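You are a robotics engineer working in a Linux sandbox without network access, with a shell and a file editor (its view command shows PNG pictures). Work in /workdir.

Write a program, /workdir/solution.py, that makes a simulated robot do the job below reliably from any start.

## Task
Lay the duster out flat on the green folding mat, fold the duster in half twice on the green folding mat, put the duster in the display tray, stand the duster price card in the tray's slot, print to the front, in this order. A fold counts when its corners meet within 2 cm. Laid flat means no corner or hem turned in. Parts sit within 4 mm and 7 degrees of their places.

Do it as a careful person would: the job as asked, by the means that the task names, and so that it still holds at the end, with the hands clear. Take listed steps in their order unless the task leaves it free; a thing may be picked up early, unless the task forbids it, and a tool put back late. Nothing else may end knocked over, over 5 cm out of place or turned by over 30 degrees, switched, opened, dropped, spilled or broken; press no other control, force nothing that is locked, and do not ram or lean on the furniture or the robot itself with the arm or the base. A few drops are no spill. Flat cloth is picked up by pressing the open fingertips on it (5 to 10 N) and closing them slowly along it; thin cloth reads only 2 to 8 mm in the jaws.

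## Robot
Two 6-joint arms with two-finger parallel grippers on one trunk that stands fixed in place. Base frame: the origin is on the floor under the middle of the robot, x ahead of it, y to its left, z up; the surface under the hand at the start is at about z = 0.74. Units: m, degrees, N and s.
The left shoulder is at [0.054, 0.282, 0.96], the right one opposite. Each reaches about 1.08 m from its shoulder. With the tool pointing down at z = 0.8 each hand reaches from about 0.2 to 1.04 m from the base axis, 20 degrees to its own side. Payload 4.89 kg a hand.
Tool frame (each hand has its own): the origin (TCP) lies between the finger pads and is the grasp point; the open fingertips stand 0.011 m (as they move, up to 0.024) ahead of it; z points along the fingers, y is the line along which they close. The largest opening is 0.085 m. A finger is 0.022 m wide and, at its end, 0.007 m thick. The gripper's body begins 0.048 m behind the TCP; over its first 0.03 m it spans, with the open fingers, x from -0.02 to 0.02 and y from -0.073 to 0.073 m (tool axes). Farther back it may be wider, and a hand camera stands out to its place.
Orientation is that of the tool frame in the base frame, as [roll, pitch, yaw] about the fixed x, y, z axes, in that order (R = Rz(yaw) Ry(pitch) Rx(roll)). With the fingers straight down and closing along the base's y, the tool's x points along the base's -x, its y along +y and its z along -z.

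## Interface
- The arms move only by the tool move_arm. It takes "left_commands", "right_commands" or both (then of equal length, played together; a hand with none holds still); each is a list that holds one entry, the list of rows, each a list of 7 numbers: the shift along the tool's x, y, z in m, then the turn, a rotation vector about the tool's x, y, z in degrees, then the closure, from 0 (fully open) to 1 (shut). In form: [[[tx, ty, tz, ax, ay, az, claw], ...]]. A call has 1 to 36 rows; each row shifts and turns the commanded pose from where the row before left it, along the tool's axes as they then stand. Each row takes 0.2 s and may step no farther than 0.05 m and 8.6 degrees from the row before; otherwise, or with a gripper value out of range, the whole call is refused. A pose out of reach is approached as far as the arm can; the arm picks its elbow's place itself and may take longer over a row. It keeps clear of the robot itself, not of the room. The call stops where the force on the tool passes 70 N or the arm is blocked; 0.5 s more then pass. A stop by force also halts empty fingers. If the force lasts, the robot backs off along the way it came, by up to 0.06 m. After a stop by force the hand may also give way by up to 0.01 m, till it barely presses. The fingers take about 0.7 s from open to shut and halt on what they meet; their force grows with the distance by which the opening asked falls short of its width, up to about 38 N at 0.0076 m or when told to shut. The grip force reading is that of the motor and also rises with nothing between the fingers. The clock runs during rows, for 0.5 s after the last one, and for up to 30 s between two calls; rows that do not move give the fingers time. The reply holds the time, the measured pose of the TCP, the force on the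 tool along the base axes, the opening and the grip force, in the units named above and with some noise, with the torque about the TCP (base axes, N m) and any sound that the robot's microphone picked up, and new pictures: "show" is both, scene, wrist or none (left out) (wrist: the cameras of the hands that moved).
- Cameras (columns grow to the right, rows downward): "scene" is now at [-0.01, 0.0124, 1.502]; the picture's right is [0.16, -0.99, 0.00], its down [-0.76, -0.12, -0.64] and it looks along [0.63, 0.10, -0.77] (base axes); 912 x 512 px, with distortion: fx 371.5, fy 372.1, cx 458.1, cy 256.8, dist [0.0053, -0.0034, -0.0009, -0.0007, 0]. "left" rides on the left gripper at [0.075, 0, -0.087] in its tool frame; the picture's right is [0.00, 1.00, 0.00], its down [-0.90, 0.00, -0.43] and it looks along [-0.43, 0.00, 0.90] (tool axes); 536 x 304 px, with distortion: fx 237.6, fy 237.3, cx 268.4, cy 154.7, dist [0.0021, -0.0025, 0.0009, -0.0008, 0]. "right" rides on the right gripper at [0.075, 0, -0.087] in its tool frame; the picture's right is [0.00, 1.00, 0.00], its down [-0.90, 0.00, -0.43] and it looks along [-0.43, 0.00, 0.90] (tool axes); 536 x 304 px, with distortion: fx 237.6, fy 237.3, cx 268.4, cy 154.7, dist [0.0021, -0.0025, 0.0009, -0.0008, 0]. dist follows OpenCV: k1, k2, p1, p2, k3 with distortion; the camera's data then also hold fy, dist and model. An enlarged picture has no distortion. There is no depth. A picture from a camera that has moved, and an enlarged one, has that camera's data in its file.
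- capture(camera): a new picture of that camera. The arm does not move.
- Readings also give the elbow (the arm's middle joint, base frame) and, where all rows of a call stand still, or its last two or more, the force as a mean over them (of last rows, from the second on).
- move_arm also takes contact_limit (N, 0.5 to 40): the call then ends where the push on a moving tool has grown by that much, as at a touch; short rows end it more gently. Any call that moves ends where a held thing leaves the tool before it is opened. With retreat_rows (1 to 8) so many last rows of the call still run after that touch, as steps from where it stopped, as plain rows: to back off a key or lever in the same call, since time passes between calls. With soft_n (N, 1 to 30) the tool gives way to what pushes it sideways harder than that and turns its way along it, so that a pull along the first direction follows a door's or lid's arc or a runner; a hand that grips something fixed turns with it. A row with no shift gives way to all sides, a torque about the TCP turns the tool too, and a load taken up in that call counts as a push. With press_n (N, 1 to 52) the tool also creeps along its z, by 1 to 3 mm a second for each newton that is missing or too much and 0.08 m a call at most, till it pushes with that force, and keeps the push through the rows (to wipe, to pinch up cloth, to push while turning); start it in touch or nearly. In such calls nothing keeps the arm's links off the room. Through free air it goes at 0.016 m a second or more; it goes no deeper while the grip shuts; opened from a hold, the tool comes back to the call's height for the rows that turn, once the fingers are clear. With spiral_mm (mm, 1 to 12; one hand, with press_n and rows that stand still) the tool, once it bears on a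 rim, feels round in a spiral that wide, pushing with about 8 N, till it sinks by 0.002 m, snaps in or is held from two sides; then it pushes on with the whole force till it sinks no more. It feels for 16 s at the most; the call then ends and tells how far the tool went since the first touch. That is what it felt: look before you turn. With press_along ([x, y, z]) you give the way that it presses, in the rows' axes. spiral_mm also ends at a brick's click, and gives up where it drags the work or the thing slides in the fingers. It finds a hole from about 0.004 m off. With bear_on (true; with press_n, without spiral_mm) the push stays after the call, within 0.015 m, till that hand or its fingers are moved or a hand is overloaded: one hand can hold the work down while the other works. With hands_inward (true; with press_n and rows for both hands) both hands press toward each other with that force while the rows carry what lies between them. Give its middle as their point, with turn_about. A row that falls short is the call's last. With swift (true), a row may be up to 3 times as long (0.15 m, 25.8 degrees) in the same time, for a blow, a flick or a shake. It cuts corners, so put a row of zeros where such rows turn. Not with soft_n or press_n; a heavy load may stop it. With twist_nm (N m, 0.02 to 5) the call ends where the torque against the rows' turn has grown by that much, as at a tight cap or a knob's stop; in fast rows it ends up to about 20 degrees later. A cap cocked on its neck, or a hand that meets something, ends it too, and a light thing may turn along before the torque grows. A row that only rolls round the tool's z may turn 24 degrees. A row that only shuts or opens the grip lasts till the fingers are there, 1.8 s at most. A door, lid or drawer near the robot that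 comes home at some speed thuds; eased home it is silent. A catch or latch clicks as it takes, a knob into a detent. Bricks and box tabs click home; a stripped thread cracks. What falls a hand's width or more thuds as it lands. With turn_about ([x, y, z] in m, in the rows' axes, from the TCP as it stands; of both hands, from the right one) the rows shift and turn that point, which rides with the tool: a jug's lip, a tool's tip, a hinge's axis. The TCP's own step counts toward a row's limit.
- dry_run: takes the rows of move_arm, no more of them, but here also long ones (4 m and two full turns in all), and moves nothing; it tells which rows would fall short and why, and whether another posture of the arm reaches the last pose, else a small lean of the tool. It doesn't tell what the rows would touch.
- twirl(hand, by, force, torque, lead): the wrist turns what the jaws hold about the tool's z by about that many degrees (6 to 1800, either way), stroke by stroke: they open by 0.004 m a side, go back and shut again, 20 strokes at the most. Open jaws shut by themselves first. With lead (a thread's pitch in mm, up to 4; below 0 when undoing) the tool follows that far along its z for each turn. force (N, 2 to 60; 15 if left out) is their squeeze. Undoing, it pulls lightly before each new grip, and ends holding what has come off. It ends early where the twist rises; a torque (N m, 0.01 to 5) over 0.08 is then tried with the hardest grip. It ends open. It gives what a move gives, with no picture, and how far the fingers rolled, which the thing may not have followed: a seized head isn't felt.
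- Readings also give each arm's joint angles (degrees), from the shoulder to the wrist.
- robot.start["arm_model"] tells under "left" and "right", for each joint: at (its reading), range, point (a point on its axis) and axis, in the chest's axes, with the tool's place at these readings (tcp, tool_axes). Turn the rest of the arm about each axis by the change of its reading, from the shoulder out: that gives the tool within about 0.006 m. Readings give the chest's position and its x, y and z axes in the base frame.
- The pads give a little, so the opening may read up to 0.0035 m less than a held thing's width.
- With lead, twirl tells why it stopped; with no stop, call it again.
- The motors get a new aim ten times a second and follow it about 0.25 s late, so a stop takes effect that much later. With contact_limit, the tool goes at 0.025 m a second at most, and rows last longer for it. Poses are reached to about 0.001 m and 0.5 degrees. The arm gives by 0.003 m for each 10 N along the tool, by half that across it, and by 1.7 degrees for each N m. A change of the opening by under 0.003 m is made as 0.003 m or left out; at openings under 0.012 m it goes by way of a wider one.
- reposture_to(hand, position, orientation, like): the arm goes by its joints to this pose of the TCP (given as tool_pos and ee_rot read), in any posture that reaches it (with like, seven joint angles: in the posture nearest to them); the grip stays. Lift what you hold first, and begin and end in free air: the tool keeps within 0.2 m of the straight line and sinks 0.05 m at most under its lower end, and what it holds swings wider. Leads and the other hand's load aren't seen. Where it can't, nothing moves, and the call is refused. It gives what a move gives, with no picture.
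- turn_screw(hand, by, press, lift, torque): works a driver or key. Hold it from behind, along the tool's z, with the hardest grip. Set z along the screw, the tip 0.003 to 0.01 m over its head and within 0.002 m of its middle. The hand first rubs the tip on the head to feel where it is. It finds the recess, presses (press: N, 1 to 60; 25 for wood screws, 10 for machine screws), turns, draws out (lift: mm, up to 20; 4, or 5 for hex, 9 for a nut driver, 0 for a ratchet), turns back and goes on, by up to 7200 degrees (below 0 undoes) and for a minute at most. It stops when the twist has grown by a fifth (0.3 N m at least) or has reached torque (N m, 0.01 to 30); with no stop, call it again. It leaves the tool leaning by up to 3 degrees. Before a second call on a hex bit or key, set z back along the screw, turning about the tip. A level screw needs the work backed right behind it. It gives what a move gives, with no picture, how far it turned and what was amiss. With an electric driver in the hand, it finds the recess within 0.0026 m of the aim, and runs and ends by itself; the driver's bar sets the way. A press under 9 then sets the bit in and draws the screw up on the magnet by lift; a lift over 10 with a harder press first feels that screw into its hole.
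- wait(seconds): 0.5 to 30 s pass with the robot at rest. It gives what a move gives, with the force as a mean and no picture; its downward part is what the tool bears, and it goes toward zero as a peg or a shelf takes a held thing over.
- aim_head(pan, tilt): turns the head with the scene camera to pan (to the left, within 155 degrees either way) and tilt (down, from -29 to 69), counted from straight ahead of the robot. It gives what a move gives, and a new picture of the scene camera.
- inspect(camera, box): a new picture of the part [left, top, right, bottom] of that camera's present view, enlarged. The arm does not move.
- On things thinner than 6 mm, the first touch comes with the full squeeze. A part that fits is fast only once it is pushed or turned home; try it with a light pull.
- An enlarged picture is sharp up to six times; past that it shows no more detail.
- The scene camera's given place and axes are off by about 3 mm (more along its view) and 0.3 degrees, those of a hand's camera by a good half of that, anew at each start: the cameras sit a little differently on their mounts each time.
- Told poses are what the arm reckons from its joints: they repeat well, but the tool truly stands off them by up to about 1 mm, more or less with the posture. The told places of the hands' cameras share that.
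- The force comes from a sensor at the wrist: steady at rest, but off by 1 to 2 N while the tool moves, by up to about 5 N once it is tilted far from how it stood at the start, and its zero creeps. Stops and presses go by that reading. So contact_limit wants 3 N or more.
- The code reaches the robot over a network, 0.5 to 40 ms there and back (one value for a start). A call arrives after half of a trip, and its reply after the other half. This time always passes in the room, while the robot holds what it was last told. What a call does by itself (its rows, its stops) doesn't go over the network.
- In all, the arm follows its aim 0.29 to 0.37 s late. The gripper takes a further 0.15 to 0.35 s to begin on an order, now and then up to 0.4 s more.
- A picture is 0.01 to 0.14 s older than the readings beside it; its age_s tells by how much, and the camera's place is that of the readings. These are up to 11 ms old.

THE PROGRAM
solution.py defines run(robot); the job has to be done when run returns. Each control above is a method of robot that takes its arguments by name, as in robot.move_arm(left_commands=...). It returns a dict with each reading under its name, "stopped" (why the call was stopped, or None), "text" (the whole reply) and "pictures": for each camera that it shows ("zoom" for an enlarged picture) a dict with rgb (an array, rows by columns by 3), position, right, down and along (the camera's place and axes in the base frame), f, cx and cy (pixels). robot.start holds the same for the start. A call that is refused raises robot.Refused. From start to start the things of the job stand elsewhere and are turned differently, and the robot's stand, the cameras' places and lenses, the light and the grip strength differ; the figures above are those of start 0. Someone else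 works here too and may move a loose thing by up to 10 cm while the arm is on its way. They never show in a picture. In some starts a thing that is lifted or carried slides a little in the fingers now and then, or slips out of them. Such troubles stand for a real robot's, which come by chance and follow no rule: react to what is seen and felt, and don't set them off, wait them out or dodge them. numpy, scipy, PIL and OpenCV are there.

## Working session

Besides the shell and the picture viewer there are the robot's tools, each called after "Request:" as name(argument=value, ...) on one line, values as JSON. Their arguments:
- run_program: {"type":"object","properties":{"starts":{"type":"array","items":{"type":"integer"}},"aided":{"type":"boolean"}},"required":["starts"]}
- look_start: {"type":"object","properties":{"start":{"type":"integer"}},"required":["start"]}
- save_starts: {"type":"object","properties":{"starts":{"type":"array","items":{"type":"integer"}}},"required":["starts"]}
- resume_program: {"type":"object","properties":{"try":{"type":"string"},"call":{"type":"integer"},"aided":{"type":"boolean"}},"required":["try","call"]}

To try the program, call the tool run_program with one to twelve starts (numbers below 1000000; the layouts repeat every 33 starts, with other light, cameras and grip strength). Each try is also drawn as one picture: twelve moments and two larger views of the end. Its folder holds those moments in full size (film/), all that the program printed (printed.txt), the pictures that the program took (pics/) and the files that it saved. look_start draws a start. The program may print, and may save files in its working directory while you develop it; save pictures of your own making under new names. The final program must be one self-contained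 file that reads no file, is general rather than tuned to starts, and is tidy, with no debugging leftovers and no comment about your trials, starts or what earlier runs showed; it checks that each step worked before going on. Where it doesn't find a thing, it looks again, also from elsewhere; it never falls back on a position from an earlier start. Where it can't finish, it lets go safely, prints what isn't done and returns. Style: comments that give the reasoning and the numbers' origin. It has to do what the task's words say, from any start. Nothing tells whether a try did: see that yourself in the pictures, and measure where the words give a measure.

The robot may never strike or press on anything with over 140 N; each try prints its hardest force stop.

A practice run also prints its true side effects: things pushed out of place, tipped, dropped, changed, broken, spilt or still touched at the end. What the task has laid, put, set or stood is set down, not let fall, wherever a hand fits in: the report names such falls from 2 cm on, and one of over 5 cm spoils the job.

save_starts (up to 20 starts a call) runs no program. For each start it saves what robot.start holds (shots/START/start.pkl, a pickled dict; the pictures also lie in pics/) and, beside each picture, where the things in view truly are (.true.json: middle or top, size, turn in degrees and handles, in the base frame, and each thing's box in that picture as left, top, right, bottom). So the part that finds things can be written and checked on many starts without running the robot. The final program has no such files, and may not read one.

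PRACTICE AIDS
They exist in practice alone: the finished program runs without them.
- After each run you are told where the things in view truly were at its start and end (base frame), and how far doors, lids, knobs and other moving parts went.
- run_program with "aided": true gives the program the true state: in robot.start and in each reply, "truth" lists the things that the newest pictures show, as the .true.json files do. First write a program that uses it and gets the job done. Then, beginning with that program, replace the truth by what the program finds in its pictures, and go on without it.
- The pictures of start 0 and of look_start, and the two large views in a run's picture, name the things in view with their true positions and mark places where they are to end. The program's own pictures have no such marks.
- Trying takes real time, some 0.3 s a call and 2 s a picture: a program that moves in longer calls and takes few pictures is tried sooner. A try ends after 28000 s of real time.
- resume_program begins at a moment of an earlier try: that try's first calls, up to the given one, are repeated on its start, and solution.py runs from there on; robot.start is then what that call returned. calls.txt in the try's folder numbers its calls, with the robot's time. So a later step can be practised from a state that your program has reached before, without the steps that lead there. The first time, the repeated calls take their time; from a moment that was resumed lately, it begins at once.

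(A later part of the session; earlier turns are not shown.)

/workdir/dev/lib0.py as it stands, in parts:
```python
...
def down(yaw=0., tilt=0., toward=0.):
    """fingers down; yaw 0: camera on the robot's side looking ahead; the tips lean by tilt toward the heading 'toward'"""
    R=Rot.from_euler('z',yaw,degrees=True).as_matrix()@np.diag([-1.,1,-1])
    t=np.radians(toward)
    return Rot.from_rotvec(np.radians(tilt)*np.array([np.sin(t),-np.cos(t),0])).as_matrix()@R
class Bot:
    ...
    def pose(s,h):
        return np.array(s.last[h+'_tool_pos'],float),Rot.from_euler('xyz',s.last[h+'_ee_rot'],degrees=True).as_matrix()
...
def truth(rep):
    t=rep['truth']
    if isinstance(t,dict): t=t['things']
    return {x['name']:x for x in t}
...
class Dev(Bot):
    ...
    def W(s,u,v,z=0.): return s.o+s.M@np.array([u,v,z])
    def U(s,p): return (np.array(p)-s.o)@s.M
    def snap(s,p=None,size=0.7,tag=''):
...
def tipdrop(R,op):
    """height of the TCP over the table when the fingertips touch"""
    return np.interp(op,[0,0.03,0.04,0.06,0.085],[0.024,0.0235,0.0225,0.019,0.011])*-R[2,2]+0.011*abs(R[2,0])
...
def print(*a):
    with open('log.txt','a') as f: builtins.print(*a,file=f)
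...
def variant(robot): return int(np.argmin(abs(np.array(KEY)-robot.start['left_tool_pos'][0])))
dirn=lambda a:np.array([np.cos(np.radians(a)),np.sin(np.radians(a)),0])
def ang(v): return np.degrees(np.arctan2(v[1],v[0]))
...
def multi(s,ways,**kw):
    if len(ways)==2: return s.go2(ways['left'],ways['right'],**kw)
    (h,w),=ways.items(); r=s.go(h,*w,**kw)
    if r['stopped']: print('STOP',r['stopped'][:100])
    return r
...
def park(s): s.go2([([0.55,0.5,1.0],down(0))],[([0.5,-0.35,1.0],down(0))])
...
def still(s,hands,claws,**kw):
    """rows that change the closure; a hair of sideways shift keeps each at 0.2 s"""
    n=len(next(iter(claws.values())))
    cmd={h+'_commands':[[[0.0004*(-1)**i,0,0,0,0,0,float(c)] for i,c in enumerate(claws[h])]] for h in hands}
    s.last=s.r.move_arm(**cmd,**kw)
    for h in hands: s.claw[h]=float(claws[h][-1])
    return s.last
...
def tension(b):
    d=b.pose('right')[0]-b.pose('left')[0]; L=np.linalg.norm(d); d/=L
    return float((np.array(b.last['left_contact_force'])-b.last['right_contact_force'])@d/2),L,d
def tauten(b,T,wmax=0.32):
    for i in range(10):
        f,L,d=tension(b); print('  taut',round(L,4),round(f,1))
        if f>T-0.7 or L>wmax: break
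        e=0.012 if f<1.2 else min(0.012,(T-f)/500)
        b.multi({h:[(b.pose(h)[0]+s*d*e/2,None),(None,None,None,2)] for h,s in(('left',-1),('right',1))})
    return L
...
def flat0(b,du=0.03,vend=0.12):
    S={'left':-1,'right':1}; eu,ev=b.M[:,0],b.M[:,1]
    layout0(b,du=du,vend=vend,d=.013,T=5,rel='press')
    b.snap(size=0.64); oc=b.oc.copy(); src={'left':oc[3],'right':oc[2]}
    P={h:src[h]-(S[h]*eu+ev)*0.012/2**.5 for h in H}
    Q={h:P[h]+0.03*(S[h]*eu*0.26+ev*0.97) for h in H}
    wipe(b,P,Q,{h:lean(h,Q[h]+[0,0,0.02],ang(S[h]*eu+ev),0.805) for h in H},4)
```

View /workdir/view/a.png

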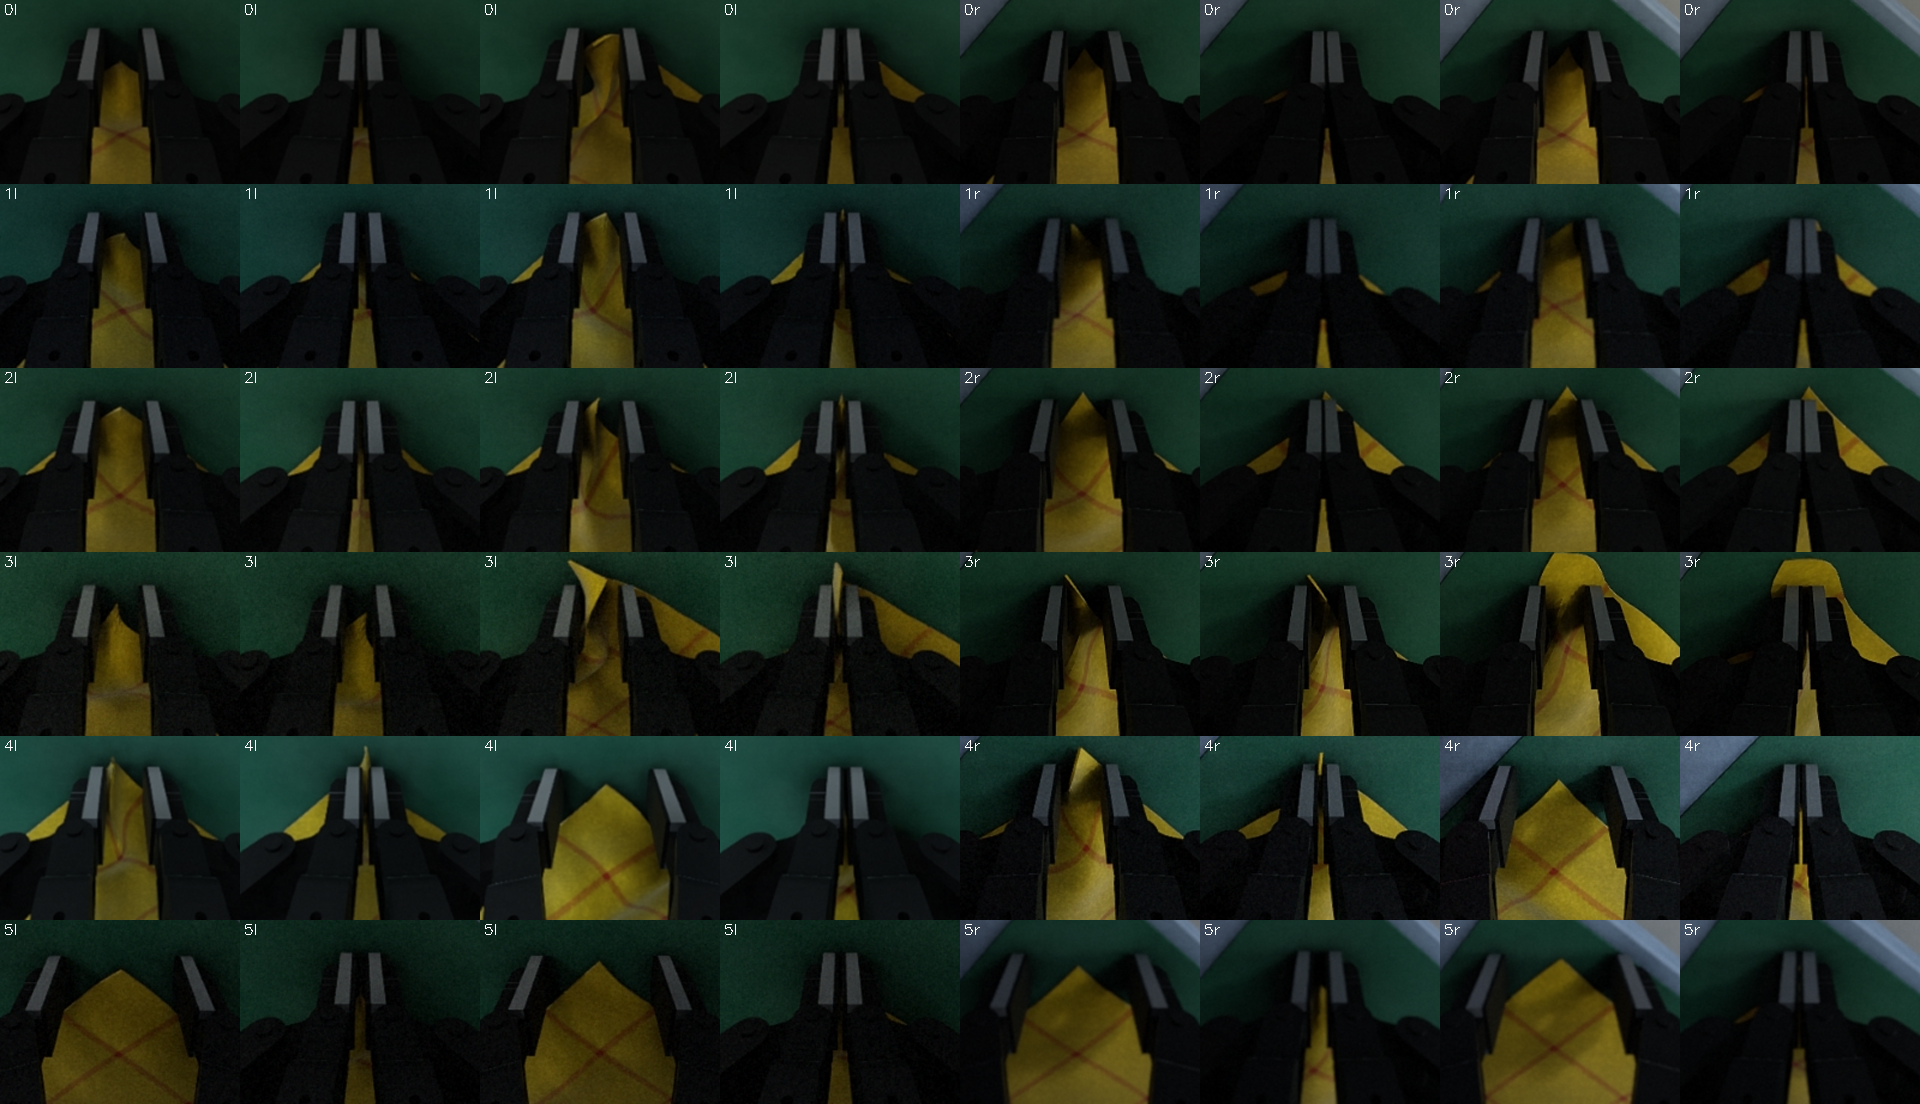

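```bash
cd /workdir && cat >> dev/lib0.py <<'EOF'
def chk(b,ways,tag):
    for h,w in ways.items():
        q=[x[0] for x in w if x[0] is not None]
        if q and np.linalg.norm(b.pose(h)[0]-q[-1])>0.006: print('SHORT',tag,h,b.pose(h)[0]-q[-1],b.last['text'][:200].replace('\n',' '))
def mv(b,ways,tag='',**kw):
    r=b.multi(ways,**kw); chk(b,ways,tag); return r
def take(b,tips,heads,d=0.018,op=0.065,F=5,tilt=0):
    """pinch two corners, each retried till it holds"""
    P={};Rs={}
    for h in tips:
        Rs[h]=down(heads[h],tilt,heads[h]); P[h]=np.array(tips[h])+dirn(heads[h])*d-Rs[h][:,2]*[1,1,0]*0.02
    todo=list(tips)
    for k in range(3):
        c=1-op/0.085
        at=lambda h,z:np.array([P[h][0],P[h][1],0.742+tipdrop(Rs[h],op)+z])
        mv(b,{h:[(at(h,0.08 if k==0 else 0.03),Rs[h],c),(at(h,0.025),Rs[h]),(at(h,0.002),Rs[h],c,2)] for h in todo},'down')
        r=b.still(todo,{h:[c]*4+list(np.linspace(c,1,9)[1:])+[1]*4 for h in todo},press_n=F)
        for j in range(2):
            if r['stopped'] or max(b.last[h+'_grip_width'] for h in todo)>0.007: r=b.still(todo,{h:[1]*6 for h in todo},press_n=F)
        for j in range(2):
            r=b.multi({h:[(at(h,0.022),None)] for h in todo})
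            if not r['stopped']: break
        print('take',k,[b.last[h+'_grip_width'] for h in H])
        todo=[h for h in todo if b.last[h+'_grip_width']<0.0009]
        if not todo: break
        op=0.075
        for h in todo: P[h]=P[h]+dirn(heads[h])*0.003
    return Rs
def side(b,tips):
    n=tips['right']-tips['left']; n[2]=0; w=np.linalg.norm(n); return n/w,w
def hang(b,O,e,Rs,w,L=0.315,T=3,hd=0.15,xd=0.24):
    S={'left':-1,'right':1}; n=np.cross(e,Z); p={h:b.pose(h)[0] for h in H}
    if n@(p['right']-p['left'])<0: n=-n
    x0=((p['left']+p['right'])/2-O)@e
    at=lambda x,z:{h:(O+x*e+S[h]*n*w/2+Z*(z+0.02),Rs[h]) for h in H}
    path=lambda *pts:{h:[at(*q)[h] for q in pts] for h in H}
    mv(b,path((x0+0.04,0.12),(x0+0.08,0.25),(x0+0.06,L+0.03),(-0.03,L+0.025)),'up',step=0.035)
    f,w,_=tension(b); w=tauten(b,T,w+0.035)
    mv(b,path((-0.03,L-0.005),(0.02,L-0.03),(0.09,L-0.07),(0.17,0.19),(xd,hd)),'drape',step=0.025)
    return n,w,path
EOF
cat > dev/e10.py <<'EOF'
def run(robot):
    b=Dev(robot); t=time.time(); k=variant(robot)
    hd,xd=[(0.15,0.24),(0.11,0.27)][k%2]; rel=['air','press','air'][k%3]; d2=[.018,.026][k//6]; tl=[10,18][(k//3)%2]; d1=[.018,.014][(k//2)%2]
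    print(k,'hd',hd,rel,'d1',d1,'d2',d2,'tilt',tl)
    flat0(b,vend=0.135)
    S={'left':-1,'right':1}; eu,ev=b.M[:,0],b.M[:,1]
    def land(path,dst,e,n,inset,top):
        Q={h:np.array([*dst[h][:2],0.742])+(e-S[h]*n)*inset/2**.5 for h in H}
        mv(b,{h:[(Q[h]+e*x+Z*(z+0.023),None) for x,z in((0.14,0.125),(0.05,0.045),(0.012,top+0.008),(0,top))] for h in H},'land',step=0.02,show='wrist')
        print('landed',tension(b)[:2],[b.last[h+'_grip_width'] for h in H])
        if rel=='press':
            b.multi({h:[(b.pose(h)[0]+e*0.001,None,1,3),(b.pose(h)[0]+e*0.002,None,0.45,5),(None,None,None,2)] for h in H},press_n=3)
            b.multi({h:[(Q[h]+Z*0.12,None)] for h in H})
        else: b.multi({h:[(None,None,0.6,1),(Q[h]+Z*0.12,None)] for h in H})
    b.park(); b.snap(size=0.64); oc=b.oc.copy()
    tips={'left':oc[0],'right':oc[1]}; n,w=side(b,tips); e=np.cross(Z,n)
    Rs=take(b,tips,{h:ang(e-S[h]*n) for h in H},d=d1)
    Rs={h:down(ang(ev-S[h]*eu)) for h in H}
    n,w,path=hang(b,b.W(0.02,-0.135),ev,Rs,w-0.035,hd=hd,xd=xd)
    b.snap(size=0.64,tag='hang'); oc=b.oc.copy(); print('tips',[b.U(oc[i])-b.U(b.pose(h)[0]) for h,i in(('left',0),('right',1))])
    land(path,{'left':oc[3],'right':oc[2]},ev,n,0.014,0.006)
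    b.park(); z=b.snap(size=0.64,tag='fold1'); oc=b.oc.copy()
    print('gaps',b.U(oc[0])-b.U(oc[3]),b.U(oc[1])-b.U(oc[2]))
    cs=np.array(truth(b.r.inspect(camera='scene',box=[0,0,911,511]))['duster']['corners']); U=b.U(cs); print('hull',*U)
    fc=cs[np.argmax(U[:,0]+U[:,1])]; oo=(oc[1]+oc[2])/2
    tips={'left':oo,'right':fc}; n,w=side(b,tips); e=np.cross(Z,n)
    Rs=take(b,tips,{h:ang(e-S[h]*n) for h in H},d=d2,tilt=tl)
    e=-eu; n=ev
    Rs={h:down(ang(e-S[h]*n),tl,ang(e-S[h]*n)) for h in H}
    n,w,path=hang(b,b.W(0.17,-0.055),e,Rs,w-0.035,hd=hd,xd=xd,T=2)
    z=b.snap(size=0.64,tag='hang'); oc=b.oc.copy(); print('tips',[b.U(oc[i])-b.U(b.pose('left')[0]) for i in(1,2)])
    oo=(oc[0]+oc[3])/2
    land(path,{'left':oo,'right':oo+n*(w+d2*1.2)},e,n,d2*0.8,0.01)
    b.park(); z=b.snap(size=0.64,tag='fold2'); oc=b.oc.copy()
    print('spread',np.max(np.linalg.norm(oc[:,None]-oc,axis=2)))
    print('t',b.last['t'],'real',time.time()-t)
EOF
cat dev/lib0.py dev/e10.py > solution.py
```

```text
(no output)
```

Request:
run_program(starts=[33,66,99,132,165,198,231,264], aided=true)

```text
start 33: the program ran to its end; ended at 114 s after 43 calls; force stops 0; side effects: none; picture: runs/015_start33/film.png
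truly, at the start (base frame, m): duster middle [0.859, 0.192, 0.759], its own corners [[0.842, 0.275, 0.743], [0.771, 0.186, 0.743], [0.803, 0.039, 0.743], [0.993, 0.248, 0.743]], 41% lying open; green folding mat top [0.776, 0.206, 0.742], turned -135.0 degrees; tray top [0.497, 0.005, 0.744], turned -135.0 degrees; duster price card middle [0.64, -0.088, 0.782], turned -139.0 degrees; card stand middle [0.641, -0.089, 0.752], turned -139.0 degrees; travel bottle middle [0.893, 0.493, 0.793], turned -163.0 degrees; display tray middle [0.502, 0.001, 0.765], turned -135.0 degrees; price ticket middle [0.981, 0.447, 0.808], turned -135.0 degrees; travel bottle middle [0.936, 0.556, 0.793], turned -150.0 degrees
truly, at the end (base frame, m): duster middle [0.754, 0.225, 0.757], its own corners [[0.642, 0.26, 0.743], [0.7, 0.268, 0.745], [0.683, 0.218, 0.751], [0.625, 0.196, 0.745]], 30% lying open; tray top [0.497, 0.005, 0.744], turned -135.0 degrees; duster price card middle [0.64, -0.088, 0.782], turned -139.0 degrees; card stand middle [0.641, -0.089, 0.752], turned -139.0 degrees; travel bottle middle [0.893, 0.493, 0.793], turned -163.0 degrees; display tray middle [0.502, 0.001, 0.765], turned -135.0 degrees; travel bottle middle [0.936, 0.556, 0.793], turned -150.0 degrees

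start 66: the program ran to its end; ended at 118 s after 44 calls; force stops 0; side effects: none; picture: runs/015_start66/film.png
truly, at the start (base frame, m): duster middle [0.859, 0.192, 0.759], its own corners [[0.842, 0.275, 0.743], [0.771, 0.186, 0.743], [0.803, 0.039, 0.743], [0.993, 0.248, 0.743]], 41% lying open; green folding mat top [0.776, 0.206, 0.742], turned -135.0 degrees; tray top [0.497, 0.005, 0.744], turned -135.0 degrees; duster price card middle [0.64, -0.088, 0.782], turned -139.0 degrees; card stand middle [0.641, -0.089, 0.752], turned -139.0 degrees; display tray middle [0.502, 0.001, 0.765], turned -135.0 degrees; travel bottle middle [0.893, 0.493, 0.793], turned -163.0 degrees; price ticket middle [0.981, 0.447, 0.808], turned -135.0 degrees
truly, at the end (base frame, m): duster middle [0.713, 0.226, 0.749], its own corners [[0.61, 0.251, 0.743], [0.675, 0.292, 0.752], [0.653, 0.275, 0.762], [0.582, 0.162, 0.744]], 34% lying open; green folding mat top [0.776, 0.206, 0.742], turned -135.0 degrees; tray top [0.497, 0.005, 0.744], turned -135.0 degrees; duster price card middle [0.64, -0.088, 0.782], turned -139.0 degrees; card stand middle [0.641, -0.089, 0.752], turned -139.0 degrees; travel bottle middle [0.893, 0.493, 0.793], turned -163.0 degrees; display tray middle [0.502, 0.001, 0.765], turned -135.0 degrees; travel bottle middle [0.936, 0.556, 0.793], turned -150.0 degrees

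start 99: the program ran to its end; ended at 124 s after 46 calls; force stops 0; side effects: none; picture: runs/015_start99/film.png
truly, at the start (base frame, m): duster middle [0.859, 0.192, 0.759], its own corners [[0.842, 0.275, 0.743], [0.771, 0.186, 0.743], [0.803, 0.039, 0.743], [0.993, 0.248, 0.743]], 41% lying open; green folding mat top [0.776, 0.206, 0.742], turned -135.0 degrees; tray top [0.497, 0.005, 0.744], turned -135.0 degrees; duster price card middle [0.64, -0.088, 0.782], turned -139.0 degrees; card stand middle [0.641, -0.089, 0.752], turned -139.0 degrees; display tray middle [0.502, 0.001, 0.765], turned -135.0 degrees
truly, at the end (base frame, m): duster middle [0.746, 0.206, 0.757], its own corners [[0.659, 0.202, 0.743], [0.706, 0.277, 0.744], [0.655, 0.251, 0.743], [0.632, 0.16, 0.743]], 31% lying open; green folding mat top [0.776, 0.206, 0.742], turned -135.0 degrees; tray top [0.497, 0.005, 0.744], turned -135.0 degrees; duster price card middle [0.64, -0.088, 0.782], turned -139.0 degrees; card stand middle [0.641, -0.089, 0.752], turned -139.0 degrees; travel bottle middle [0.893, 0.493, 0.793], turned -163.0 degrees; display tray middle [0.502, 0.001, 0.765], turned -135.0 degrees; travel bottle middle [0.936, 0.556, 0.793], turned -150.0 degrees

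start 132: the program ran to its end; ended at 150 s after 53 calls; force stops 0; side effects: du duster on the floor; picture: runs/015_start132/film.png
truly, at the start (base frame, m): duster middle [0.859, 0.192, 0.759], its own corners [[0.842, 0.275, 0.743], [0.771, 0.186, 0.743], [0.803, 0.039, 0.743], [0.993, 0.248, 0.743]], 41% lying open; green folding mat top [0.776, 0.206, 0.742], turned -135.0 degrees; tray top [0.497, 0.005, 0.744], turned -135.0 degrees; duster price card middle [0.64, -0.088, 0.782], turned -139.0 degrees; card stand middle [0.641, -0.089, 0.752], turned -139.0 degrees; display tray middle [0.502, 0.001, 0.765], turned -135.0 degrees
truly, at the end (base frame, m): duster middle [0.573, 0.343, 0.014], its own corners [[0.571, 0.483, 0.001], [0.723, 0.264, 0.002], [0.564, 0.411, 0.003], [0.506, 0.446, 0.013]], 35% lying open; green folding mat top [0.776, 0.206, 0.742], turned -135.0 degrees; tray top [0.497, 0.005, 0.744], turned -135.0 degrees; duster price card middle [0.64, -0.088, 0.782], turned -139.0 degrees; card stand middle [0.641, -0.089, 0.752], turned -139.0 degrees; travel bottle middle [0.893, 0.493, 0.793], turned -163.0 degrees; display tray middle [0.502, 0.001, 0.765], turned -135.0 degrees; travel bottle middle [0.936, 0.556, 0.793], turned -150.0 degrees

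start 165: the program ran to its end; ended at 124 s after 46 calls; force stops 0; side effects: none; picture: runs/015_start165/film.png
truly, at the start (base frame, m): duster middle [0.859, 0.192, 0.759], its own corners [[0.842, 0.275, 0.743], [0.771, 0.186, 0.743], [0.803, 0.039, 0.743], [0.993, 0.248, 0.743]], 41% lying open; green folding mat top [0.776, 0.206, 0.742], turned -135.0 degrees; tray top [0.497, 0.005, 0.744], turned -135.0 degrees; duster price card middle [0.64, -0.088, 0.782], turned -139.0 degrees; card stand middle [0.641, -0.089, 0.752], turned -139.0 degrees; display tray middle [0.502, 0.001, 0.765], turned -135.0 degrees; travel bottle middle [0.893, 0.493, 0.793], turned -163.0 degrees; price ticket middle [0.981, 0.447, 0.808], turned -135.0 degrees; travel bottle middle [0.936, 0.556, 0.793], turned -150.0 degrees
truly, at the end (base frame, m): duster middle [0.719, 0.232, 0.759], its own corners [[0.697, 0.215, 0.744], [0.705, 0.245, 0.771], [0.684, 0.325, 0.743], [0.626, 0.218, 0.767]], 26% lying open; tray top [0.497, 0.005, 0.744], turned -135.0 degrees; duster price card middle [0.64, -0.088, 0.782], turned -139.0 degrees; card stand middle [0.641, -0.089, 0.752], turned -139.0 degrees; travel bottle middle [0.893, 0.493, 0.793], turned -163.0 degrees; display tray middle [0.502, 0.001, 0.765], turned -135.0 degrees; travel bottle middle [0.936, 0.556, 0.793], turned -150.0 degrees

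start 198: the program ran to its end; ended at 134 s after 55 calls; force stops 0; side effects: none; picture: runs/015_start198/film.png
truly, at the start (base frame, m): duster middle [0.859, 0.192, 0.759], its own corners [[0.842, 0.275, 0.743], [0.771, 0.186, 0.743], [0.803, 0.039, 0.743], [0.993, 0.248, 0.743]], 41% lying open; green folding mat top [0.776, 0.206, 0.742], turned -135.0 degrees; tray top [0.497, 0.005, 0.744], turned -135.0 degrees; duster price card middle [0.64, -0.088, 0.782], turned -139.0 degrees; card stand middle [0.641, -0.089, 0.752], turned -139.0 degrees; display tray middle [0.502, 0.001, 0.765], turned -135.0 degrees; travel bottle middle [0.893, 0.493, 0.793], turned -163.0 degrees; price ticket middle [0.981, 0.447, 0.808], turned -135.0 degrees; travel bottle middle [0.936, 0.556, 0.793], turned -150.0 degrees
truly, at the end (base frame, m): duster middle [0.78, 0.211, 0.758], its own corners [[0.664, 0.198, 0.743], [0.722, 0.253, 0.743], [0.725, 0.215, 0.748], [0.646, 0.188, 0.743]], 26% lying open; green folding mat top [0.776, 0.206, 0.742], turned -135.0 degrees; tray top [0.497, 0.005, 0.744], turned -135.0 degrees; duster price card middle [0.64, -0.088, 0.782], turned -139.0 degrees; card stand middle [0.641, -0.089, 0.752], turned -139.0 degrees; travel bottle middle [0.893, 0.493, 0.793], turned -163.0 degrees; display tray middle [0.502, 0.001, 0.765], turned -135.0 degrees; travel bottle middle [0.936, 0.556, 0.793], turned -150.0 degrees

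start 231: the program ran to its end; ended at 141 s after 53 calls; force stops 0; side effects: du duster on the floor; picture: runs/015_start231/film.png
truly, at the start (base frame, m): duster middle [0.859, 0.192, 0.759], its own corners [[0.842, 0.275, 0.743], [0.771, 0.186, 0.743], [0.803, 0.039, 0.743], [0.993, 0.248, 0.743]], 41% lying open; green folding mat top [0.776, 0.206, 0.742], turned -135.0 degrees; tray top [0.497, 0.005, 0.744], turned -135.0 degrees; duster price card middle [0.64, -0.088, 0.782], turned -139.0 degrees; travel bottle middle [0.893, 0.493, 0.793], turned -163.0 degrees; card stand middle [0.641, -0.089, 0.752], turned -139.0 degrees; price ticket middle [0.981, 0.447, 0.808], turned -135.0 degrees; travel bottle middle [0.936, 0.556, 0.793], turned -150.0 degrees; display tray middle [0.502, 0.001, 0.765], turned -135.0 degrees; price ticket middle [1.042, 0.508, 0.808], turned -135.0 degrees; travel bottle middle [0.999, 0.599, 0.793], turned -95.0 degrees
truly, at the end (base frame, m): duster middle [0.618, 0.369, 0.01], its own corners [[0.513, 0.464, 0.027], [0.488, 0.31, 0.001], [0.758, 0.234, 0.005], [0.586, 0.328, 0.015]], 40% lying open; green folding mat top [0.776, 0.206, 0.742], turned -135.0 degrees; tray top [0.497, 0.005, 0.744], turned -135.0 degrees; duster price card middle [0.64, -0.088, 0.782], turned -139.0 degrees; card stand middle [0.641, -0.089, 0.752], turned -139.0 degrees; travel bottle middle [0.893, 0.493, 0.793], turned -163.0 degrees; display tray middle [0.502, 0.001, 0.765], turned -135.0 degrees; travel bottle middle [0.936, 0.556, 0.793], turned -150.0 degrees

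start 264: the program ran to its end; ended at 120 s after 45 calls; force stops 0; side effects: none; picture: runs/015_start264/film.png
truly, at the start (base frame, m): duster middle [0.859, 0.192, 0.759], its own corners [[0.842, 0.275, 0.743], [0.771, 0.186, 0.743], [0.803, 0.039, 0.743], [0.993, 0.248, 0.743]], 41% lying open; green folding mat top [0.776, 0.206, 0.742], turned -135.0 degrees; tray top [0.497, 0.005, 0.744], turned -135.0 degrees; duster price card middle [0.64, -0.088, 0.782], turned -139.0 degrees; card stand middle [0.641, -0.089, 0.752], turned -139.0 degrees; display tray middle [0.502, 0.001, 0.765], turned -135.0 degrees
truly, at the end (base frame, m): duster middle [0.719, 0.23, 0.761], its own corners [[0.639, 0.281, 0.743], [0.654, 0.251, 0.748], [0.736, 0.176, 0.751], [0.635, 0.224, 0.743]], 22% lying open; tray top [0.497, 0.005, 0.744], turned -135.0 degrees; duster price card middle [0.64, -0.088, 0.782], turned -139.0 degrees; card stand middle [0.641, -0.089, 0.752], turned -139.0 degrees; travel bottle middle [0.893, 0.493, 0.793], turned -163.0 degrees; display tray middle [0.502, 0.001, 0.765], turned -135.0 degrees; travel bottle middle [0.936, 0.556, 0.793], turned -150.0 degrees
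```

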